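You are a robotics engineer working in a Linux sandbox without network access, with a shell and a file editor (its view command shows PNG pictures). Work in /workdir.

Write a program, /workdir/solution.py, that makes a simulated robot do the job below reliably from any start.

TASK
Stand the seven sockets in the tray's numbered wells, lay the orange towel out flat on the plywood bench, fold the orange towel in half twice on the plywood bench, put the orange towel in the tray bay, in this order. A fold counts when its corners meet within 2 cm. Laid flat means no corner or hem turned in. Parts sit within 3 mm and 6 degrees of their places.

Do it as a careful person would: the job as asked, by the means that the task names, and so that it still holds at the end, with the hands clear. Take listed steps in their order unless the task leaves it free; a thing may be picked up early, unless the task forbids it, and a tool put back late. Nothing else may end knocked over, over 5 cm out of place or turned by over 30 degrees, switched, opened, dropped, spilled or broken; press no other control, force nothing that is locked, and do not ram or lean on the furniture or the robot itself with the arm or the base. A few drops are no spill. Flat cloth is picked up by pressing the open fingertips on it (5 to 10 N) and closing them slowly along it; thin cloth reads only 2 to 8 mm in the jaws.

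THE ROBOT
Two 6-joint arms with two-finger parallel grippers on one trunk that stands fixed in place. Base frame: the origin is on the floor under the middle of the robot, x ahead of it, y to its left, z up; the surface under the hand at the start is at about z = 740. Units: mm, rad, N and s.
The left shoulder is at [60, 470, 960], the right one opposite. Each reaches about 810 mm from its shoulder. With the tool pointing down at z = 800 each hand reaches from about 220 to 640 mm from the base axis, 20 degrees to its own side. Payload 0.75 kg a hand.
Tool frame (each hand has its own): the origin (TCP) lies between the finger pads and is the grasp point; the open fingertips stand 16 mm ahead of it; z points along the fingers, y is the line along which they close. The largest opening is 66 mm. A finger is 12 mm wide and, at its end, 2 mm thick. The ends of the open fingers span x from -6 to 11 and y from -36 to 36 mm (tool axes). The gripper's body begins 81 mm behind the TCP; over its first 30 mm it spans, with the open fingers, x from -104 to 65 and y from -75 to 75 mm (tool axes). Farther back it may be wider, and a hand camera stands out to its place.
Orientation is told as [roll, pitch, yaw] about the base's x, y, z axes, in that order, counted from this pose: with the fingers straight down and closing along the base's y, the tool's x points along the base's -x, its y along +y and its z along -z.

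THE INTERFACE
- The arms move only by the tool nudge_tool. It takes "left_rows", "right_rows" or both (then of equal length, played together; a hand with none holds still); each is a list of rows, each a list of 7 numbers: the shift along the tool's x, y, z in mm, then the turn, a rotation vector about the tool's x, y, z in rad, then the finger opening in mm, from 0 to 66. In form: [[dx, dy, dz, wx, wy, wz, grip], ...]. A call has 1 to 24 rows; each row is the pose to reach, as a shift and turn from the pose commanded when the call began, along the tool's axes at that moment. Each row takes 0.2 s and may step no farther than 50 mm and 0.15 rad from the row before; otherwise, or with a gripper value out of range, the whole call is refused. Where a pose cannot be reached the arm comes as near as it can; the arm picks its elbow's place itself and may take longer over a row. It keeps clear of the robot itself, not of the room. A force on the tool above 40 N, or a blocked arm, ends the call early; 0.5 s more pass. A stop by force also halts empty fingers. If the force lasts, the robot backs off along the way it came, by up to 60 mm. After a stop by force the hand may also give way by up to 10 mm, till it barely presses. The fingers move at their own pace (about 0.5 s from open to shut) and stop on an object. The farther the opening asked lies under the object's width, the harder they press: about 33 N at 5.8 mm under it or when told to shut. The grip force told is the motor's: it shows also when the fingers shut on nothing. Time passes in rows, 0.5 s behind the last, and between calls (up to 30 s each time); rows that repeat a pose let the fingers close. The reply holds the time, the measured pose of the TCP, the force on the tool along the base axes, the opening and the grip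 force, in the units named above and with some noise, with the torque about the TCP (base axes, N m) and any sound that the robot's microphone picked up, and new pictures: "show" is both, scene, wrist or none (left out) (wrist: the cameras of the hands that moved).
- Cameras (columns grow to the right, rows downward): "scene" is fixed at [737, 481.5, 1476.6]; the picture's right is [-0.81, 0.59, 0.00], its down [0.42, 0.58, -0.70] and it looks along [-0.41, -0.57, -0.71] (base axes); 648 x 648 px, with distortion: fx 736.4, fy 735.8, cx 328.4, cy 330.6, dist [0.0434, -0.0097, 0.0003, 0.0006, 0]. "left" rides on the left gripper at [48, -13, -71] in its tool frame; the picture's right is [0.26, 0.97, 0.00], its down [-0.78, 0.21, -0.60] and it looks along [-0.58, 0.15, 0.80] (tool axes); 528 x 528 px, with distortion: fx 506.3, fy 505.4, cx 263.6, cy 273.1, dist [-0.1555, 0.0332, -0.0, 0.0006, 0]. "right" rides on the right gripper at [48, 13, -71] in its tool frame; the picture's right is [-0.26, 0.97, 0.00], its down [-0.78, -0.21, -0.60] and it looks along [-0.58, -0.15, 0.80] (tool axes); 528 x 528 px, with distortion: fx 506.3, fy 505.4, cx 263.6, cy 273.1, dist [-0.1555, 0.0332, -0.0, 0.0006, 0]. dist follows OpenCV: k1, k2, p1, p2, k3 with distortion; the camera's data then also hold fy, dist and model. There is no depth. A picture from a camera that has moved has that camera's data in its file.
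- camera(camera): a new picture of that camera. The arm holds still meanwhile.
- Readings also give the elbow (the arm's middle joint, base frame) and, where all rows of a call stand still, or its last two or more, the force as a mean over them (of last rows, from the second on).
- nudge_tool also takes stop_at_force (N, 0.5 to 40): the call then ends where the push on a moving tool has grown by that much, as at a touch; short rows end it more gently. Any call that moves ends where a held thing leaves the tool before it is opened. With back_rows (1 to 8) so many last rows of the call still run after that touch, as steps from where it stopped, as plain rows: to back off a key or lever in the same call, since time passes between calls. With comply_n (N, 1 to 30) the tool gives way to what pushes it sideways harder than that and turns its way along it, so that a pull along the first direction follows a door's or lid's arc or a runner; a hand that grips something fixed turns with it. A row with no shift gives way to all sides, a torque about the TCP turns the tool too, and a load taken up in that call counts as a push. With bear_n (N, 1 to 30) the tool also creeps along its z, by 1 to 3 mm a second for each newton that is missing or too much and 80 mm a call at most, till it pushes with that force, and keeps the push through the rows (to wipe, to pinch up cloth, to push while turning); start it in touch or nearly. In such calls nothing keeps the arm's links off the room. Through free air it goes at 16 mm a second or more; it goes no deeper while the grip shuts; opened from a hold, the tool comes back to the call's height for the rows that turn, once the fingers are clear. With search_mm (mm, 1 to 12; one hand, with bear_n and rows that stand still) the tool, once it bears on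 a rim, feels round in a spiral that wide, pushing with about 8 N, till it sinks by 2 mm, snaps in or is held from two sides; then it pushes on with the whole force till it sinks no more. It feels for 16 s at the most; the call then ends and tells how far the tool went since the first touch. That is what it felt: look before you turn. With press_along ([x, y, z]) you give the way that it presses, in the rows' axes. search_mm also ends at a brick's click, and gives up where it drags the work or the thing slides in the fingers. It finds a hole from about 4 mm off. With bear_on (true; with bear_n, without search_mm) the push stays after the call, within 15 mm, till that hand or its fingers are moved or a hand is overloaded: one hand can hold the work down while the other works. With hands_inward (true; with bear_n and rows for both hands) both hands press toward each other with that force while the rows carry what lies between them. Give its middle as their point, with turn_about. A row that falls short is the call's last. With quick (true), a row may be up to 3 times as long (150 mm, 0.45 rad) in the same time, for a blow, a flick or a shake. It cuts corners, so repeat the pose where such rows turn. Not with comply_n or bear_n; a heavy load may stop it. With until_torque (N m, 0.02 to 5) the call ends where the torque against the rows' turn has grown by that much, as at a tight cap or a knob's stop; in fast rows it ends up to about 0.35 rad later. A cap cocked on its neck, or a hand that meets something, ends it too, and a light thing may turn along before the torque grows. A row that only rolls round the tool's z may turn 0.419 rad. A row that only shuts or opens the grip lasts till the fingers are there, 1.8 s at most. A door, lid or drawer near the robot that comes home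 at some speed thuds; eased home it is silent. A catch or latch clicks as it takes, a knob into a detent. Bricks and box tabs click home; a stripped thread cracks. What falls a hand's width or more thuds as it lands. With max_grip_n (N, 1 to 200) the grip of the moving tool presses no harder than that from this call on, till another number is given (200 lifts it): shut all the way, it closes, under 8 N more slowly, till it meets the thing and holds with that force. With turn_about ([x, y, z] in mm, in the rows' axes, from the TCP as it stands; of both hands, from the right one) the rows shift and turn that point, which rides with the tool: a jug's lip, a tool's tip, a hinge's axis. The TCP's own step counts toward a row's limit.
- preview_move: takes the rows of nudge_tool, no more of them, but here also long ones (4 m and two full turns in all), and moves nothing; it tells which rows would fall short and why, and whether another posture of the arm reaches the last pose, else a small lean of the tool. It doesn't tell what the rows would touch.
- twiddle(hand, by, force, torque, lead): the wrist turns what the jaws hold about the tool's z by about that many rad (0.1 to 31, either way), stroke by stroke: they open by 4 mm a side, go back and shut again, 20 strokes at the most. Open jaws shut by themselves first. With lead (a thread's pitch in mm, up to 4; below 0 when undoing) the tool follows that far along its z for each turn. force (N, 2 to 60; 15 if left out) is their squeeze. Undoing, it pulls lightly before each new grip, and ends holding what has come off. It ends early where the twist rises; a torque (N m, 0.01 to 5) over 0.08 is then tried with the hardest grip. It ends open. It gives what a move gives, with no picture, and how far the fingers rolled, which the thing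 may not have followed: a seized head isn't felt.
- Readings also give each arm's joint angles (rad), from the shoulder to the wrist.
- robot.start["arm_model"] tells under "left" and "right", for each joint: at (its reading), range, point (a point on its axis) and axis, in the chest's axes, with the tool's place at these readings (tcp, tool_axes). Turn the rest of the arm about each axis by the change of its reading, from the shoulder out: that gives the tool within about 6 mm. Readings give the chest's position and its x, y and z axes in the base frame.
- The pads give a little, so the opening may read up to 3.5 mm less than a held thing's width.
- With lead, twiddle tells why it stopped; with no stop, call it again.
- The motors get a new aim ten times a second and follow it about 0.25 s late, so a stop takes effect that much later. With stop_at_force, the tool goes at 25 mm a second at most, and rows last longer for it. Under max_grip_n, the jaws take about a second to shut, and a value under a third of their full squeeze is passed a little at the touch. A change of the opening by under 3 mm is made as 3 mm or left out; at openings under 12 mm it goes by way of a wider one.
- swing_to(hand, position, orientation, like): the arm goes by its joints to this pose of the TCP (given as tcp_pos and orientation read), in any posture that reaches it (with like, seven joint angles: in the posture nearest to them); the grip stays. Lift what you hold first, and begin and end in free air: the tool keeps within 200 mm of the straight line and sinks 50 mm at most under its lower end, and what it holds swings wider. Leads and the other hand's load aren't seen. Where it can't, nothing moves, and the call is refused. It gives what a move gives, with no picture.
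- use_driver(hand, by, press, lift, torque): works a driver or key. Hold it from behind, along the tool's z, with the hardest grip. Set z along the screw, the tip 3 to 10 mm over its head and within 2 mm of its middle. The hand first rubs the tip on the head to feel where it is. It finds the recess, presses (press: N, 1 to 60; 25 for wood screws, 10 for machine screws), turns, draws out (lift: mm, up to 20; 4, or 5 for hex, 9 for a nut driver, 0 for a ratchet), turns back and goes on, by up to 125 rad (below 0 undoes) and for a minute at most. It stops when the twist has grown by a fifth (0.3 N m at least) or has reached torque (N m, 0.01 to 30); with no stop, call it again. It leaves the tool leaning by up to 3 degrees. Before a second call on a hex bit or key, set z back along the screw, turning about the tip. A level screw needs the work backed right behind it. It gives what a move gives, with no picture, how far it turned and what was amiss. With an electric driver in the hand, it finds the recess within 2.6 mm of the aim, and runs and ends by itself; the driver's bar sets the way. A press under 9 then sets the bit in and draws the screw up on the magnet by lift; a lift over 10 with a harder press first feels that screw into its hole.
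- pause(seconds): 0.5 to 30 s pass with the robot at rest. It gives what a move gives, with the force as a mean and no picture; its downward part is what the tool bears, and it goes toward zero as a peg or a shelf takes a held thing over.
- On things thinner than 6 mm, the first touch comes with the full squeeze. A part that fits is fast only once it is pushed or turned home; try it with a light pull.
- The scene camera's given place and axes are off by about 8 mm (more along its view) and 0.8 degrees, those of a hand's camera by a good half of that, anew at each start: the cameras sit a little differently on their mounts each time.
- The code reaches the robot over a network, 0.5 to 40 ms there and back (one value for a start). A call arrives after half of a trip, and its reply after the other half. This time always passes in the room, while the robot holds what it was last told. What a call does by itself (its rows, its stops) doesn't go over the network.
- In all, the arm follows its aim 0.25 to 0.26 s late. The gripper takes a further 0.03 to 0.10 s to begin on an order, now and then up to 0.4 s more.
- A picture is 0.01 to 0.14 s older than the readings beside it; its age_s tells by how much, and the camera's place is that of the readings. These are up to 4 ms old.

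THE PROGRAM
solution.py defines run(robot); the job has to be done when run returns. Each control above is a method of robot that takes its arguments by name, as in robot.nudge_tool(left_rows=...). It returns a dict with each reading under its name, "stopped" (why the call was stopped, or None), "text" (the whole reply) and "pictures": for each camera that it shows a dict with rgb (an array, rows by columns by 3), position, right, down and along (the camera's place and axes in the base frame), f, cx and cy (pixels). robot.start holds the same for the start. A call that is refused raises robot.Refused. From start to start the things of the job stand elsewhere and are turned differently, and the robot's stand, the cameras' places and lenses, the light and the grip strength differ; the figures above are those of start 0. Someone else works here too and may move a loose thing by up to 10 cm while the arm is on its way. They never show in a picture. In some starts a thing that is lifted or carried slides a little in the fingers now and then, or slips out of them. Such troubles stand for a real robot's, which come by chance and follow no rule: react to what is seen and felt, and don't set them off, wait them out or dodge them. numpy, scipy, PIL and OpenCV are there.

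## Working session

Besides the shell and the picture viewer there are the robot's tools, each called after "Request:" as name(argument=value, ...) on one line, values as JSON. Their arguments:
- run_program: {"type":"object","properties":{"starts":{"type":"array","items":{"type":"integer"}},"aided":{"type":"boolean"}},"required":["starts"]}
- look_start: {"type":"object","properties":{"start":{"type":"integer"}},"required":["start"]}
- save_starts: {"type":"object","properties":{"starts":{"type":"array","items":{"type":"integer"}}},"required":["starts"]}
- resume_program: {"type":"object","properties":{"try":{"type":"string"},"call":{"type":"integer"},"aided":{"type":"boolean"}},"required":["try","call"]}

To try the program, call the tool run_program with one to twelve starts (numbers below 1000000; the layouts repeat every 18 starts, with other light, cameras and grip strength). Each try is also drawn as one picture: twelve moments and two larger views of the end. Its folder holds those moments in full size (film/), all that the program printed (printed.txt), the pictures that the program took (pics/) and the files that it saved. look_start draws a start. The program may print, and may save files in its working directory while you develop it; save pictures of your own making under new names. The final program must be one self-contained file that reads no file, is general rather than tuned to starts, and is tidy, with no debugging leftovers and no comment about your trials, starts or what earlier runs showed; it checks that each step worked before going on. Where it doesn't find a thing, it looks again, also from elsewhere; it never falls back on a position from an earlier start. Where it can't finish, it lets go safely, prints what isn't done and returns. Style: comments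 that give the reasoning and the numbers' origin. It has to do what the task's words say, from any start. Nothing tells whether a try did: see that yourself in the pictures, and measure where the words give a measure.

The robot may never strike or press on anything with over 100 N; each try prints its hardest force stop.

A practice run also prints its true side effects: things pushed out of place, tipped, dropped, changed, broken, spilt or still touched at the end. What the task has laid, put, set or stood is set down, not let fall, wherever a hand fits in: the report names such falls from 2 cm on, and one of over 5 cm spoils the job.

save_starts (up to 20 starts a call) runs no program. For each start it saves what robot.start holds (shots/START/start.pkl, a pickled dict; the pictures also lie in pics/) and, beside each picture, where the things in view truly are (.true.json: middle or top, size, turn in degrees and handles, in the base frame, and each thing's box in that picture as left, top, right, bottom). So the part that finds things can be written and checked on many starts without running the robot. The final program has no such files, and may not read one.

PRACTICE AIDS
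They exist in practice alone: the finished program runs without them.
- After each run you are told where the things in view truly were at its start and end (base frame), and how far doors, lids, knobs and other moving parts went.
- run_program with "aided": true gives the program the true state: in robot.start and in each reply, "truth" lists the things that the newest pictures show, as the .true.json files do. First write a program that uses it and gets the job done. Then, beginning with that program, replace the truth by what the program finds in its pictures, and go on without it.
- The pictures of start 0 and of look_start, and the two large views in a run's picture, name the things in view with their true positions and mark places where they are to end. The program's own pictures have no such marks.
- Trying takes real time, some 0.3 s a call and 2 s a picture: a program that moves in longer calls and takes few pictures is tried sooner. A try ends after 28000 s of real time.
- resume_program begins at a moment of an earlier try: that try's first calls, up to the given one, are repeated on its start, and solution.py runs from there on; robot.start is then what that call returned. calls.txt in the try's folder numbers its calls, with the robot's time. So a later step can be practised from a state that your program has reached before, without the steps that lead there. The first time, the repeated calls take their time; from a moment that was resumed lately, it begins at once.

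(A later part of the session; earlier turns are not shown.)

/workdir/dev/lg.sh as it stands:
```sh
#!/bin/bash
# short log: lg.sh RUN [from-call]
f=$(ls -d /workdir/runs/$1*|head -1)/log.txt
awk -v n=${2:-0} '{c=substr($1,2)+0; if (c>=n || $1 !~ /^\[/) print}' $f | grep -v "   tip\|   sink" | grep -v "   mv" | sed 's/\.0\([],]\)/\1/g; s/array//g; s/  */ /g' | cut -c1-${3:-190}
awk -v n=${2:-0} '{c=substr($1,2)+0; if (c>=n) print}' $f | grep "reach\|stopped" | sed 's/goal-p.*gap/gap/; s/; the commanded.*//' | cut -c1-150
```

```bash
cd /workdir; sed -n 250,500p src/f_towel.py; cat dev/harness.py dev/tw.py dev/t10.py dev/t12.py dev/mk.sh
```

```text
        return self.pinch_pose(self.right, tip.hold, tip.inward, end, turned), start, end, turned

    def trail(self, tip):
        """Hang the towel from a tip and lay it out in a line that ends where the left hand reaches.

        What hangs lowest, and so trails last, is always a corner.
        """
        arm, (pose, start, end, turned) = self.right, self.trail_pose(tip)
        if not self.pinch(arm, pose):
            return self.give_up_hold()
        yaw = lean_and_yaw(pose[1])[1]
        route = [(at(tip.hold, BENCH + 160), yaw), ((tip.hold + start) / 2 + 400 * UP, yaw + turned / 2), (start + 540 * UP, yaw + turned / 2)]
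        route += [(start + k * (end - start) + z * UP, yaw + turned * (1 + k) / 2) for k, z in ((0, 490), (0.25, 400), (0.7, 170), (1, 10))]
        if self.sweep({arm: route}):
            return self.give_up_hold()
        self.let_go_at = [(arm.tip, tip.score)]
        self.release(arm)

    def abreast(self, yaws, *stages, **options):
        """Lead both hands through stages of (x, height, distance between them), side by side."""
        return self.sweep({arm: [(self.spot(x, SIDE + span * (arm is self.right), z), yaws[arm]) for x, z, span in stages]
                           for arm in self.arms}, **options)

    def lift_by_two(self, poses):
        """Pinch with both hands and raise them a little. True if both hold the towel."""
        return (all(self.pinch(arm, poses[arm]) for arm in self.arms)
                and not self.sweep({arm: [(at(arm.tip, BENCH + 90), lean_and_yaw(arm.goal[1])[1])] for arm in self.arms})
                and min(arm.gap for arm in self.arms) > 1.0)

    def shake_out(self, tips, poses, yaws):
        """Lift the towel by two tips, draw it taut between them and lay it down towards the robot."""
        left, right = self.arms
        if not self.lift_by_two(poses) or self.abreast(yaws, (150, 350, norm(left.tip - right.tip) - 15)):
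            return self.give_up_hold()
        span = DIAGONAL - 2 * INSET if norm(tips[0].point - tips[1].point) > LONG + 20 else SPAN
        dbg_snap(self, "hang")  #DBG
        far = next(x for x in range(270, 150, -5)
                   if left.holding_pose(self.spot(x, SIDE, 260), yaws[left], left.outward(self.spot(x, SIDE)), most=1.7, slack=10))
        # The left hand does not reach as far as the towel is wide, so the towel is swung forwards:
        # two rows are half its period, and it touches down at the top of the swing.
        swing = [(far - 65, 305), (far, 305), (far, 255), (far - 15, 205)]
        if (self.abreast(yaws, (far - 130, 305, span)) or self.wait(1.0)
                or self.abreast(yaws, *[(x, z, span) for x, z in swing], speed=700, quick=True)):
            return self.give_up_hold()
        tell(self, f'swung {far}')  #DBG
        if self.abreast(yaws, (NEAR + 40, 45, span), (NEAR, 10, span)):
            return self.give_up_hold()
        dbg_snap(self, "laid")  #DBG
        self.let_go_at = [(arm.tip, 1.0 if span > SPAN else tip.score) for arm, tip in zip(self.arms, tips)]
        self.release(left, right)

    # ---- spreading ----

    def pair_poses(self, a, b):
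        """Each hand's pinch of two tips and its yaw for laying them down; None if out of reach."""
        line, poses, yaws = bearing(b.point - a.point), {}, {}
        for arm, tip, inward in ((self.left, a, line), (self.right, b, line + np.pi)):
            # With the line between the hands along the bench's edge, the cloth leaves each hand half forward.
            turned = wrap(-np.pi / 2 - line) + wrap(inward + arm.side * np.pi / 4 - bearing(tip.inward))
            poses[arm] = self.pinch_pose(arm, tip.hold, tip.inward, self.spot(NEAR, 230 - 195 * arm.side), turned)
            if poses[arm] is None:
                return None
            yaws[arm] = lean_and_yaw(poses[arm][1])[1] + turned
        return poses, yaws

    def best_pair(self, tips):
        """The two tips that promise most, with their pinches; None if no pair is worth a try."""
        options = []
        for a in tips:
            for b in tips:
                span = norm(a.point - b.point)
                if span > SHORT + 10 and (a.point - b.point)[1] > 0.3 * span:
                    # A long hem is the aim. Only opposite corners lie farther apart; laid down
                    # from those, the towel shows all four.
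                    if span > LONG + 20:
                        options.append((0.1 + 0.02 * (a.score + b.score) + 1e-4 * span, a, b))
                    else:
                        options.append((np.interp(span, (SHORT + 10, LONG - 30), (0.4, 1)) * a.score * b.score, a, b))
        for worth, a, b in sorted(options, key=lambda option: -option[0]):
            plan = worth > 0.06 and self.pair_poses(a, b)
            if plan:
                dbg("PAIR", worth, a.point, b.point)  #DBG
                return ((a, b), *plan)
        return None

    def spread(self, shape):
        """Take the towel a step nearer to lying flat."""
        tips = shape.tips()
        for point, score in self.let_go_at:     # a corner stays creased from the pinch
            for tip in sorted(tips, key=lambda tip: norm(tip.hold - point))[:1]:
                tip.score = max(tip.score, 0.9 * score) if norm(tip.hold - point) < 30 else tip.score
        self.let_go_at = []
        pair = self.best_pair(tips)
        if pair:
            return self.shake_out(*pair)
        tips = [tip for tip in tips if self.trail_pose(tip)[0]]
        if not tips:
            return self.upset(shape)
        return self.trail(max(tips, key=lambda tip: (0.15 + tip.score) * norm(tip.point - shape.middle) ** 2))

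    def upset(self, shape):
        """Lift the towel by its top layer alone, so that any folds fall open, and lay it on the free bench."""
        inward = [unit(shape.middle - point) for point in shape.ring[::40]]
        places = [(shape.middle, heading(k * np.pi / 4)) for k in range(4)]
        places += [(point + 45 * way, way) for point, way in zip(shape.ring[::40], inward)]
        self.random.shuffle(places)
        for point, along in places:
            for arm in self.arms[::-1]:
                # The layers' height is not known: the fingers feel their way down from above them.
                pose = self.pinch_pose(arm, at(point, BENCH + 30), along, opening=44.0)
                if pose and self.clearance((pose[0] - 18 * UP, pose[1]), 44.0, self.in_wells()) > 3:
                    if self.pinch(arm, pose, 44.0, 7.0):
                        self.sweep({arm: [(at(point, BENCH + 400), lean_and_yaw(pose[1])[1])]})
                    return self.give_up_hold()
        raise Stuck("the towel lies out of reach")

    # ---- folding ----

    def corner_in(self, view, guess, inward):
        """The square corner near guess, with hems along the tray's sides, that fits a picture best.

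        The hems tell where it is even when its point is hidden.
        """
        signs = np.sign([inward @ heading(self.tray.yaw), inward @ heading(self.tray.yaw + np.pi / 2)])
        steps = np.arange(-50.0, 71)
        points = (guess + steps[:, None, None] * signs[0] * heading(self.tray.yaw)
                  + steps[:, None] * signs[1] * heading(self.tray.yaw + np.pi / 2))
        orange, seen = view.resample(points, view.orange(self.tray))
        votes = np.where(orange > 0.3, 1.0, -1.0) * seen
        inside = votes[::-1, ::-1].cumsum(0).cumsum(1)[::-1, ::-1]
        return points[np.unravel_index((inside - 3 * (np.abs(steps[:, None]) + np.abs(steps))).argmax(), inside.shape)]

    def steer(self, goals, yaws):
        """Bring fingertips to points, allowing for the lag that their last move left.

        What two hands lag towards each other is the pull of the hem, and is left alone.
        """
        lags = {arm: arm.goal[0] - arm.pose[0] for arm in goals}
        sideways = np.mean([lag[1] for lag in lags.values()])
        return self.sweep({arm: [(goals[arm] + [lag[0], sideways, lag[2]], yaws[arm])] for arm, lag in lags.items()}, 80)

    def fold_across(self, shape):
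        """Halve the flat towel's width.

        Corners pinched from above cannot be turned over, so it is the other half that turns: the
        towel is hung from its near corners, laid down forwards, and the held half is drawn back.
        """
        plan = self.pair_poses(*shape.corners()[:2])
        if not plan or not self.lift_by_two(plan[0]):
            return self.give_up_hold()
        yaws, ahead, leftward = plan[1], heading(self.tray.yaw), heading(self.tray.yaw + np.pi / 2)
        # Lowered behind the bench's edge and drawn over it, the free hem cannot tuck under.
        for stages in (((30, 150), (-25, 300)), ((-25, 200),), ((60, 190), (172, 165)), ((172, 115), (127, 100))):
            if self.abreast(yaws, *[(x, z, SPAN) for x, z in stages]):
                return self.give_up_hold()
            self.wait(0.7)      # lets the swing die down
        tell(self, 'drawn')  #DBG
        corners = {arm: self.spot(42, SIDE + SPAN / 2 - arm.side * LONG / 2, THICK) for arm in self.arms}
        for short, height in ((55, 38), (38, 22), (P['dx'], 11)):
            # The inner layer has the shorter way round the second fold, so it is set back a little.
            middle = np.mean(list(corners.values()), 0) + 3 * leftward
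            if self.steer({arm: corner + short * ahead + height * UP + ((middle - corner) @ leftward + arm.side * SPAN / 2) * leftward
                           for arm, corner in corners.items()}, yaws):
                return self.give_up_hold()
            if height > 20:
                corners = {arm: self.corner_in(self.look(arm), corners[arm], ahead - arm.side * leftward) for arm in self.arms}
                dbg('corners', spots(self, np.array(list(corners.values()))))  #DBG
        tell(self, 'over')  #DBG
        self.release(*self.arms)
        tell(self, 'released')  #DBG

    def fold_along(self, shape):
        """Lay the right end of the folded strip on its left end."""
        arm, (a, b, c, d) = self.right, (tip.point for tip in shape.corners())
        way, part = unit(a + d - b - c), 0.42       # the hems are limper than the fold, so hold nearer to them
        pose = self.end_pose(arm, b + part * (c - b), way, 2)
        if pose is None or not self.pinch_end(arm, pose, way, 2):
            return self.give_up_hold()
        hold, goal, yaw = at(arm.tip, BENCH), a + part * (d - a) - 17 * way, lean_and_yaw(pose[1])[1]
        route = [(hold + 25 * way + 60 * UP, yaw), (hold + 110 * way + 165 * UP, yaw)]
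        yaw += wrap(bearing(d - a) - bearing(np.cross(way, UP)))
        route += [(goal - k * way + z * UP, yaw) for k, z in ((190, 165), (80, 120), (35, 70))]
        if self.sweep({arm: route}) or any(self.steer({arm: goal - k * way + z * UP}, {arm: yaw}) for k, z in ((10, 40), (0, 18))):
            return self.give_up_hold()
        tell(self, 'over')  #DBG
        self.release(arm)
        tell(self, 'released')  #DBG

    def stow(self, shape):
        """Carry the folded towel into the bay by its open end, which keeps the layers together.

        Where the left hand does not reach that end, the right one takes it and turns it about.
        """
        a, b, c, d = (tip.point for tip in shape.corners())
        way = unit(b + c - a - d)
        goals = {arm: self.tray.place(BAY_X, 82 * arm.side, TRAY_FLOOR) for arm in self.arms}
        plans = ((arm, self.end_pose(arm, a + part * (d - a), way, 4)) for part in (0.45, 0.4, 0.35, 0.3) for arm in self.arms
                 if arm.holding_pose(goals[arm], 0, arm.outward(goals[arm]), most=0.5))
        arm, pose = next((plan for plan in plans if plan[1]), (None, None))
        if pose is None or not self.pinch_end(arm, pose, way, 4):
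            return self.give_up_hold()
        self.look(arm); tell(self, 'pinched')  #DBG
        hold, yaw, trailing = at(arm.tip, BENCH), lean_and_yaw(pose[1])[1], heading(self.tray.yaw - arm.side * np.pi / 2)
        route = [(hold + 30 * way + 90 * UP, yaw), (hold + 60 * way + 275 * UP, yaw)]
        yaw += bearing(trailing) - bearing(way)
        route += [(goals[arm] + 172 * trailing + 265 * UP, yaw)]
        # The fold touches down near the bay's end, and the hand comes down on an arc round it.
        arc = [(goals[arm] + k * trailing + z * UP, yaw) for k, z in ((172, 205), (145, 180), (85, 160), (35, 115), (8, 55))]
        if self.sweep({arm: route}) or self.sweep({arm: arc}, 100) or self.steer({arm: goals[arm] + 14 * UP}, {arm: yaw}):
            return self.give_up_hold()
        tell(self, 'over'); self.look(arm)  #DBG
        self.release(arm, opening=40.0)
        tell(self, 'stowed')  #DBG

    def handle_towel(self):
        """Spread, fold and stow the towel, going by its outline after each step.

        A step that missed is tried again; one that spoilt the folds sends the work back to spreading.
        """
        steps = (self.spread, self.fold_across, self.fold_along, self.stow)
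        stage, repeats = 0, 0
        for _ in range(ROUNDS):
            shape = self.scan((self.spot(170, 230), self.spot(120, 240), self.spot(120, 140), self.tray.pos)[stage])
            in_bay = (np.abs(self.tray.local(shape.ring) - [BAY_X, 0, 0])[:, :2] < BAY_HALF + 4).all()
            packet = shape.fits(LONG / 2, SHORT / 2, *((45, 25) if in_bay else (16, 18)))
            shown = (True, shape.fits(LONG, SHORT, 16, 12), shape.fits(LONG, SHORT / 2, 14, 15), packet, packet and in_bay)
            before, stage = stage, max(k for k in (0, 1, stage, stage + 1) if shown[k])
            repeats = repeats + 1 if stage == before > 0 else 0
            dbg("STAGE", before, stage, repeats)  #DBG
            if stage == len(steps):
                return
            if stage < before or repeats > 2:
                stage = 0
                self.upset(shape)
            else:
                steps[stage](shape)
        raise Stuck("the towel is not " + ("laid flat", "folded", "folded twice", "in the bay")[stage])
# ---- development only ----
import pickle, time, os, traceback, sys
np.set_printoptions(precision=1, suppress=True, linewidth=220)
LOG = open('log.txt', 'w'); PICS = []; DEV = {'calls': 0, 'tag': '', 'truth': {}, 't': 0, 'n': {}}
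def dbg(*a):
    print(f"[{DEV['calls']} {DEV['t']:.0f}s]", *[f'{x:.2f}' if isinstance(x, float) else x for x in a], file=LOG, flush=True)
def dbg_move(hands, plans, reply, options):
    for arm in plans:
        p, R = arm.pose; g, G = arm.goal
        dbg('   mv', arm.name[0], 'tip', arm.tip, 'goal-p', g - p, 'rot', np.degrees(turn_vector(G @ R.T)), 'F', arm.force, 'gap', arm.gap,
            reply['stopped'] or '', [l for l in reply['text'].split('\n') if not l.startswith(('left_', 'right_', 'chest', 't:')) and 'joints allow' not in l] or '')
def dbg_img(name, img):
    DEV['k'] = DEV.get('k', 0) + 1
    cv2.imwrite(f"dbg_{DEV['calls']:03d}_{name}.jpg", img[..., ::-1] if img.ndim == 3 else img)
class Spy:
    def __init__(s, robot): s.r = robot; s.start = robot.start; s.Refused = robot.Refused; s.note(robot.start)
    def note(s, res):
        DEV['t'] = res.get('t', DEV['t'])
        for t in res.get('truth', None) or []: DEV['truth'][t['name']] = t
    def __getattr__(s, name):
        def call(**kw):
            res = getattr(s.r, name)(**kw); DEV['calls'] += 1; s.note(res); return res
        return call
def spy_pictures():
    def wrap_(fn, kind):
        def inner(self, *a):
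            v = fn(self, *a); DEV['tag'] = sys._getframe(1).f_code.co_name
            cam = a[0].name if a else 'scene'
            PICS.append(dict(call=DEV['calls'], cam=cam, tag=DEV['tag'], png=cv2.imencode('.png', v.rgb, [cv2.IMWRITE_PNG_COMPRESSION, 1])[1], pos=v.pos, axes=v.axes, focal=v.focal, centre=v.centre, dist=v.dist,
                             free=np.packbits(v.free), truth=dict(DEV['truth']), poses={m.name: (*m.pose, m.gap) for m in self.arms}, tray=self.tray and (*self.tray.pos[:2], self.tray.yaw)))
            return v
        return inner
    Hands.look = wrap_(Hands.look, 'hand'); Hands.look_scene = wrap_(Hands.look_scene, 'scene')
spy_pictures()
def freeze(o):
    if isinstance(o, (Arm, Tray)): return {'__cls__': type(o).__name__, **o.__dict__}
    return o
def thaw(o):
    if isinstance(o, dict) and '__cls__' in o:
        x = object.__new__(globals()[o['__cls__']]); x.__dict__.update({k: v for k, v in o.items() if k != '__cls__'}); return x
    return o
def checkpoint(cell, name):
    st = {k: freeze(v) for k, v in cell.__dict__.items() if k not in ('robot', 'arms') and isinstance(freeze(v), (dict, tuple, list, set, float, int, np.ndarray, type(None))) and k not in ('loose',)}
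    try: pickle.dump((DEV['calls'], st, DEV['truth']), open(f'ck_{name}.pkl', 'wb'))
    except Exception as e: dbg('checkpoint failed', e)
    dbg('CHECKPOINT', name, DEV['calls'])
def restore(robot, cls, base=None, call=0):
    import glob
    best, dist = None, 10
    for f in sorted(glob.glob('/workdir/runs/*/ck_*.pkl'), key=os.path.getmtime):
        n, st, tr = pickle.load(open(f, 'rb'))
        if 'left_tcp_pos' not in robot.start: continue
        d = max(np.abs(st[h]['read'][0] - robot.start[h + '_tcp_pos']).max() for h in ('left', 'right'))
        if d <= dist + 0.01: best, dist = (f, n, st, tr), d
    dbg('match', dist, robot.start.get('t'), robot.start.get('left_tcp_pos'), robot.start.get('right_tcp_pos'))
    if base: best = (base, call, *pickle.load(open(glob.glob(f'/workdir/runs/{base}*/ck_*.pkl')[0], 'rb'))[1:])
    f, n, st, tr = best
    cell = object.__new__(cls); cell.__dict__.update({k: thaw(v) for k, v in st.items()}); cell.robot = robot; cell.arms = (cell.left, cell.right)
    if base:
        for arm in cell.arms: arm.note(robot.start); arm.command = arm.read; arm.grip = 0.0 if arm.gap < 20 else arm.gap
    cell.let_go_at = []
    DEV['calls'] = n; DEV['truth'] = {**tr, **DEV['truth']}; dbg('restored', f)
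    return cell
def true_of(cell, name):
    t = DEV['truth'][name]; return t
def shift_of(cell): return at(cell.tray.pos - DEV['truth']['call-out tray']['centre'], 0)
WORDS = dict(zip(SIZES, 'eleven thirteen fifteen seventeen nineteen twenty-two twenty-four'.split()))
def run(robot):
    t0 = time.time()
    try: experiment(Spy(robot))
    except Exception: print(traceback.format_exc()[-1200:]); dbg(traceback.format_exc())
    finally:
        pickle.dump(PICS, open('views.pkl', 'wb')); dbg('real time', time.time() - t0)
def mine(cell, p):
    """truth frame -> my frame"""
    T = DEV['truth']['call-out tray']['centre']; return cell.tray.place(p[0] - T[0], p[1] - T[1], p[2] - BENCH)
def sock(size): return DEV['truth'][WORDS[size] + ' millimetre socket']
def towel(c):
    t = DEV['truth']['orange towel']; return np.array([mine(c, p) for p in t['own_corners']]), t
def snap(c, note='', *arms):
    c.look_scene()
    for a in arms: c.look(a)
    P, t = towel(c); dbg('TOWEL', note, P.round().tolist(), 'open', t.get('lies_open'), 'top', t.get('top_z'), 'sides', np.linalg.norm(P - np.roll(P, -1, 0), axis=1), [a.gap for a in c.arms]); return P
def over(c, arm, target, h=420):
    pose = c.overhead(arm, target, h)
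    if pose: c.travel(arm, pose, grip=OPEN); return c.look(arm)
def yaw_of(arm): return lean_and_yaw(arm.goal[1])[1]
SCANS = []
def dbg_snap(c, note):
    if DEV['truth']: snap(c, note)
def dbg_scan(c, grid, mask, shape):
    P = None
    if 'orange towel' in DEV['truth']:
        P, t = towel(c); dbg('SCAN area', round(shape.area / LONG / SHORT, 3), 'open', t.get('lies_open'), 'top', t.get('top_z'), P.round().tolist(), np.linalg.norm(P - np.roll(P, -1, 0), axis=1))
    else: dbg('SCAN area', round(shape.area / LONG / SHORT, 3))
    for tip in shape.tips()[:6]:
        d = np.linalg.norm((P - tip.point)[:, :2], axis=1) if P is not None else np.zeros(1)
        dbg('      tip', tip.point[:2], float(tip.score), np.array(tip.features) * [57.3, 1, 1, 1], f'c{d.argmin()} {d.min():.0f}')
    SCANS.append(dict(call=DEV['calls'], low=grid.low, mask=np.packbits(mask), shape=mask.shape, truth=P)); pickle.dump(SCANS, open('scans.pkl', 'wb'))
def spots(c, P): q = c.tray.local(P); return np.c_[q[:, 0] + 250, -TRAY_HALF[1] - q[:, 1], q[:, 2]].round().astype(int).tolist()
def tell(c, note):
    c.look_scene(); P, t = towel(c); dbg('TOWEL', note, spots(c, P), 'open', t.get('lies_open'), 'top', t.get('top_z'), 'tips', spots(c, np.array([a.tip for a in c.arms])), [a.gap for a in c.arms]); return P
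def pull(c, arm, point, inward, target, inset=INSET, lift=18, look=False):
    hold = at(point, BENCH) + inset * inward; pose = c.pinch_pose(arm, hold, inward)[1]
    if pose is None: dbg('no pose'); return
    ok = c.pinch(arm, pose); y = yaw_of(arm)
    if look: c.look(arm)
    goal = at(target, BENCH) + inset * inward
    s = c.sweep({arm: [(hold + lift * UP, y), (goal + lift * UP, y), (goal + 6 * UP, y)]}, speed=100)
    if look: c.look(arm)
    c.release(arm); dbg('pulled', ok, s)
class Job(SocketWork, TowelWork): pass
def report_sockets(c):
    c.look_scene()
    T = DEV['truth']['call-out tray']; tr = Tray(*T['centre'][:2], np.radians(T['yaw'] + 90))
    out = []
    for z in SIZES:
        t = sock(z); e = np.array(t['centre']) - (tr.well(z) + (HEIGHT[z] / 2 - WELL_DEPTH) * UP)
        out.append(f"{z}:{norm(e):.1f}/{t.get('tilt')}")
    dbg('SOCKETS', ' '.join(out), T['centre'], T['yaw'])
def next_params():
    import json
    q = json.load(open('/workdir/dev/queue.json')); P = q.pop(0) if len(q) > 1 else q[0]
    try: json.dump(q, open('/workdir/dev/queue.json', 'w'))
    except Exception as e: dbg('queue not writable', e)
    dbg('PARAMS', P); return P
def true_corners(c):
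    P, _ = towel(c); m = P.mean(0)
    P = P[np.argsort([(bearing(p - m) - np.pi / 2) % (2 * np.pi) for p in P])]
    return [Tip(at(p, BENCH), unit(at(unit(P[k - 1] - p) + unit(P[(k + 1) % 4] - p), 0)), 1.0) for k, p in enumerate(P)]
def experiment(robot):
    if robot.start['t'] < 1:
        c = Job(robot); c.calibrate()
        try: c.stand_sockets()
        except Stuck as e: dbg('STUCK', e)
        c.park(*c.arms); checkpoint(c, 'sockets'); c.look_scene(); report_sockets(c)
    else:
        c = restore(robot, Job); c.random = np.random.default_rng(0)
    global ROUNDS; ROUNDS = 11
    try: c.handle_towel()
    except Stuck as e: dbg('STUCK', e)
    c.park(*c.arms); tell(c, 'END'); report_sockets(c)
def experiment(robot):
    global P; P = next_params()
    c = restore(robot, Job); c.random = np.random.default_rng(0); L, R = c.arms
    class S:
        def corners(self): return true_corners(c)
    c.fold_across(S())
    s = c.scan(c.spot(130, 240)); checkpoint(c, 'fold1')
    a, b, cc, d = (tip.point for tip in s.corners())
    way = unit(a + d - b - cc); part = P['part']
    pose = c.end_pose(R, b + part * (cc - b), way, 2)
    dbg('pinched', c.pinch_end(R, pose, way, 2)); tell(c, 'pinched')
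    hold, goal, yaw = at(R.tip, BENCH), a + part * (d - a) - 17 * way, lean_and_yaw(pose[1])[1]
    look = c.viewpoint(L, goal - 40 * way, 400, tool_axes(-1.57, 1.3)) or c.viewpoint(L, goal - 40 * way, 400, tool_axes(-1.3, 1.2))
    dbg('look', look)
    if look: c.travel(L, look)
    def shot(n):
        tell(c, n)
        if look: c.look(L)
    for H in P['H']:
        route = [(hold + 25 * way + min(60, H) * UP, yaw), (hold + 0.67 * H * way + H * UP, yaw), (goal - 190 * way + H * UP, yaw)]
        c.sweep({R: route}); shot(f'mid {H}')
        c.sweep({R: [(goal - k * way + z * UP, yaw) for k, z in ((80, min(H, 120)), (35, min(H, 70)))]}); shot(f'near {H}')
        for k, z in ((10, 40), (0, 18)): c.steer({R: goal - k * way + z * UP}, {R: yaw})
        shot(f'over {H}')
        if H == P['H'][-1]: break
        c.sweep({R: [(goal - 60 * way + 130 * UP, yaw), (goal - 200 * way + 190 * UP, yaw), (hold + 60 * way + 110 * UP, yaw), (hold + 10 * way + 30 * UP, yaw), (hold + 8 * UP, yaw)]}); shot('back')
    c.release(R); shot('released')
    s = c.scan(c.spot(130, 140)); checkpoint(c, 'fold2')
#!/bin/bash
cd /workdir; cat src/[a-y]_*.py dev/harness.py dev/tw.py dev/$1.py > solution.py; python3 dev/names.py solution.py; date
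```

```bash
cd /workdir; ls runs | tail -22; grep -h "TOWEL\|PARAMS\|SCAN\|pinched" runs/038_start1/log.txt | cut -c1-230; echo; grep -h "TOWEL\|PARAMS\|SCAN\|pinched" runs/037_start1/log.txt | cut -c1-230; cat dev/sum.sh dev/tl.sh dev/z.py; nproc
```

```text
024_start1
025_start1
026_start1
027_start1
028_start1
029_start1
030_start1
031_start1
032_start1
033_start1
034_start1
035_start1
036_start11
036_start13
036_start14
036_start3
036_start4
036_start5
036_start6
036_start7
037_start1
038_start1
[0 424s] PARAMS {'dx': 12, 'part': 0.45, 'H': [70, 110, 165, 50]}
[295 473s] TOWEL drawn [[58, 465, 8], [120, 463, 99], [106, 41, 108], [63, 31, 3]] open 0.51 top 857.00 tips [[116, 55, 95], [131, 450, 100]] [3.8, 4.2]
[303 477s] TOWEL over [[58, 465, 9], [61, 455, 11], [62, 31, 21], [58, 31, 3]] open 0.51 top 769.00 tips [[72, 46, 8], [72, 443, 11]] [3.8, 4.2]
[306 480s] TOWEL released [[58, 465, 7], [67, 450, 8], [65, 27, 26], [59, 33, 3]] open 0.50 top 767.00 tips [[77, 32, 67], [65, 451, 76]] [30.4, 30.0]
[314 495s] SCAN area 0.51 open 0.50 top 767.00 [[308.0, -388.0, 747.0], [317.0, -373.0, 748.0], [319.0, 50.0, 766.0], [313.0, 44.0, 743.0]] [ 17.5 423.4  24.5 432. ]
[321 509s] pinched True
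[322 509s] TOWEL pinched [[79, 434, 28], [70, 432, 37], [64, 31, 22], [60, 34, 3]] open 0.48 top 777.00 tips [[74, -319, 272], [123, 440, 6]] [66.1, 4.6]
[324 512s] TOWEL mid 70 [[67, 240, 75], [54, 226, 82], [64, 31, 22], [60, 34, 3]] open 0.35 top 825.00 tips [[74, -319, 272], [117, 238, 64]] [66.1, 4.6]
[326 514s] TOWEL near 70 [[71, 83, 77], [59, 65, 80], [64, 31, 22], [60, 34, 3]] open 0.25 top 822.00 tips [[74, -319, 272], [120, 81, 63]] [66.1, 4.6]
[329 517s] TOWEL over 70 [[89, 40, 42], [74, 18, 38], [64, 21, 15], [60, 27, 3]] open 0.26 top 784.00 tips [[74, -320, 272], [129, 46, 19]] [66.1, 4.6]
[331 522s] TOWEL back [[75, 462, 12], [63, 456, 16], [62, 24, 13], [58, 29, 3]] open 0.49 top 772.00 tips [[74, -320, 272], [124, 435, 8]] [66.1, 4.6]
[333 525s] TOWEL mid 110 [[71, 256, 114], [56, 231, 129], [62, 24, 13], [58, 29, 3]] open 0.34 top 869.00 tips [[74, -320, 272], [117, 234, 103]] [66.1, 4.6]
[335 527s] TOWEL near 110 [[76, 101, 81], [59, 67, 87], [62, 24, 13], [58, 29, 3]] open 0.26 top 827.00 tips [[74, -320, 272], [119, 82, 63]] [66.1, 4.6]
[338 529s] TOWEL over 110 [[93, 55, 46], [74, 21, 40], [62, 20, 14], [58, 25, 3]] open 0.26 top 786.00 tips [[74, -320, 272], [130, 46, 19]] [66.1, 4.6]
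[340 535s] TOWEL back [[75, 461, 11], [64, 457, 15], [60, 24, 12], [56, 28, 3]] open 0.49 top 772.00 tips [[74, -320, 272], [123, 434, 8]] [66.1, 4.6]
[342 538s] TOWEL mid 165 [[73, 258, 162], [60, 241, 184], [60, 24, 12], [56, 28, 3]] open 0.31 top 924.00 tips [[74, -320, 272], [120, 233, 160]] [66.1, 4.6]
[344 540s] TOWEL near 165 [[78, 104, 78], [63, 68, 88], [60, 24, 12], [56, 28, 3]] open 0.26 top 828.00 tips [[74, -320, 272], [121, 84, 61]] [66.1, 4.6]
[347 542s] TOWEL over 165 [[93, 58, 48], [75, 23, 45], [60, 22, 13], [56, 27, 3]] open 0.26 top 788.00 tips [[74, -320, 272], [129, 47, 21]] [66.1, 4.6]
[349 548s] TOWEL back [[73, 461, 12], [60, 457, 19], [56, 27, 13], [52, 31, 3]] open 0.49 top 774.00 tips [[74, -320, 272], [120, 435, 9]] [66.1, 4.6]
[351 550s] TOWEL mid 50 [[74, 258, 62], [59, 221, 72], [56, 27, 13], [52, 31, 3]] open 0.35 top 812.00 tips [[74, -320, 272], [117, 237, 45]] [66.1, 4.6]
[353 552s] TOWEL near 50 [[76, 98, 63], [60, 66, 68], [55, 27, 12], [52, 31, 3]] open 0.28 top 808.00 tips [[74, -320, 273], [117, 83, 42]] [66.1, 4.6]
[356 554s] TOWEL over 50 [[93, 61, 47], [74, 25, 45], [56, 27, 13], [52, 31, 3]] open 0.26 top 787.00 tips [[74, -320, 273], [129, 49, 19]] [66.1, 4.6]
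[359 558s] TOWEL released [[83, 29, 25], [64, 13, 15], [56, 26, 11], [52, 30, 3]] open 0.27 top 774.00 tips [[74, -320, 273], [126, 50, 69]] [66.1, 30.0]
[361 561s] SCAN area 0.28 open 0.27 top 774.00 [[337.0, 48.0, 765.0], [318.0, 64.0, 755.0], [310.0, 51.0, 751.0], [306.0, 47.0, 743.0]] [26.8 15.8  9.8 38. ]

[0 424s] PARAMS {'far': 270, 'swing': 130, 'drop': 255, 'dx': 26, 'tug': 6}
[285 464s] TOWEL hang [[448.0, -377.0, 830.0], [395.0, -363.0, 1103.0], [395.0, 46.0, 1086.0], [446.0, 51.0, 835.0]] open 0.18 top 1108.00 sides [278.6 409.4 256.2 428.1] [4.2, 2.3]
[289 469s] TOWEL swung 270 [[360, 430, 3], [250, 454, 211], [241, 27, 210], [369, 24, 3]] open 0.31 top 960.00 tips [[255, 42, 197], [254, 448, 196]] [4.2, 2.3]
[291 472s] TOWEL laid [[586.0, -372.0, 743.0], [305.0, -380.0, 768.0], [305.0, 50.0, 758.0], [590.0, 56.0, 744.0]] open 0.88 top 773.00 sides [281.3 430.1 285.5 428. ] [4.2, 2.3]
[294 476s] TOWEL flat [[336, 447, 3], [42, 453, 6], [43, 34, 16], [334, 19, 4]] open 0.93 top 768.00 tips [[58, 36, 62], [54, 454, 74]] [30.0, 30.0]
[315 519s] TOWEL drawn [[42, 448, 8], [117, 456, 109], [123, 34, 90], [69, 16, 3]] open 0.54 top 856.00 tips [[128, 40, 85], [122, 451, 94]] [4.6, 2.3]
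[323 523s] TOWEL over [[42, 448, 8], [66, 442, 30], [86, 20, 24], [69, 16, 3]] open 0.54 top 778.00 tips [[91, 26, 18], [72, 437, 15]] [4.6, 2.3]
[326 536s] TOWEL released [[42, 448, 7], [51, 436, 13], [81, 22, 19], [69, 16, 3]] open 0.54 top 765.00 tips [[93, 18, 79], [64, 439, 77]] [30.4, 30.0]
[371 585s] TOWEL fold 1 [[19, 475, 6], [28, 464, 13], [38, 42, 16], [22, 37, 3]] open 0.54 top 760.00 tips [[48, 26, 66], [36, 451, 70]] [66.1, 65.7]
[378 599s] SCAN area 0.55 open 0.54 top 760.00 [[269.0, -398.0, 746.0], [278.0, -387.0, 753.0], [292.0, 35.0, 756.0], [276.0, 40.0, 743.0]] [ 15.8 422.1  21.2 438. ]
[389 624s] TOWEL over [[45, 56, 48], [45, 42, 44], [39, 45, 15], [23, 39, 3]] open 0.27 top 788.00 tips [[65, -314, 274], [85, 55, 19]] [66.1, 4.6]
[392 632s] TOWEL released [[35, 42, 21], [38, 25, 15], [38, 47, 9], [23, 41, 3]] open 0.27 top 788.00 tips [[65, -314, 274], [83, 55, 68]] [66.1, 29.6]
[397 635s] TOWEL fold 2 [[35, 42, 21], [38, 25, 15], [38, 47, 9], [23, 41, 3]] open 0.27 top 787.00 tips [[65, -314, 274], [28, 53, 106]] [66.1, 65.7]
[401 640s] SCAN area 0.28 open 0.27 top 787.00 [[289.0, 35.0, 761.0], [292.0, 52.0, 755.0], [292.0, 30.0, 749.0], [277.0, 36.0, 743.0]] [18.3 22.8 17.2 21.7]
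[417 671s] SCAN area 0.28 open 0.28 top 786.00 [[295.0, 30.0, 758.0], [300.0, 47.0, 754.0], [298.0, 26.0, 749.0], [283.0, 32.0, 743.0]] [18.2 21.7 17.2 19.3]
#!/bin/bash
# sum.sh RUN : one block per start
for d in $(ls -d /workdir/runs/$1_*); do echo "== $(basename $d) stages: $(grep STAGE $d/log.txt | awk '{printf "%s", $5}') $(grep 'real time' $d/log.txt)"; grep "SOCKETS\|STUCK\|Error\|TOWEL END\|TOWEL fold\|TOWEL stowed" $d/log.txt | sed 's/ tips.*//; s/\.00//g; s/, /,/g' | awk '!/SOCKETS/ || !s++' | cut -c1-150; done
#!/bin/bash
# compact towel log
./lg.sh $1 ${2:-0} 170 | grep "pinch\|PAIR\|STAGE\|fits 434 290\|fits 434.00 290\|stopped\|held thing\|reach\|force" | sed 's/ miss \[[^]]*\]//; s/ force \[[^]]*\]//; s/ [0-9]*s\]/]/; s/\.[0-9]*\([] ]\)/\1/g; s/pinch //; s/left/L/; s/right/R/' | awk '{printf "%s%s", $0, ($2=="STAGE")?"\n":" | "}' | cut -c1-${3:-420}; echo
from lib import *
# z.py RUN calls(comma) width_mm ncols [centre: corner idx list or 'm']
vs={v.call:v for v in views(sys.argv[1])}
calls=[int(k) for k in sys.argv[2].split(',')]; W=float(sys.argv[3]); n=int(sys.argv[4]); mode=sys.argv[5] if len(sys.argv)>5 else 'm'
w=1584//n; ims=[]
for k in calls:
    v=vs[k]; t=v.truth['orange towel']; C=np.array([mine(v,p) for p in t['own_corners']])
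    m=mine(v,t['centre']) if mode=='m' else C[[int(i) for i in mode]].mean(0)+[50,0,0]
    c=v.project(m); px=int(W*v.focal[0]/norm(m-v.pos)); c=np.clip(c,px/2,v.rgb.shape[0]-px/2)
    im=cv2.getRectSubPix(v.rgb,(px,px),tuple(map(float,c)))
    ims.append(label(cv2.resize(im,(w,w),interpolation=cv2.INTER_CUBIC),f'{k} {v.cam} {v.tag}'))
while len(ims)%n: ims.append(ims[0]*0)
cv2.imwrite('/tmp/o.png',np.vstack([np.hstack(ims[i:i+n]) for i in range(0,len(ims),n)])[...,::-1])
2
```

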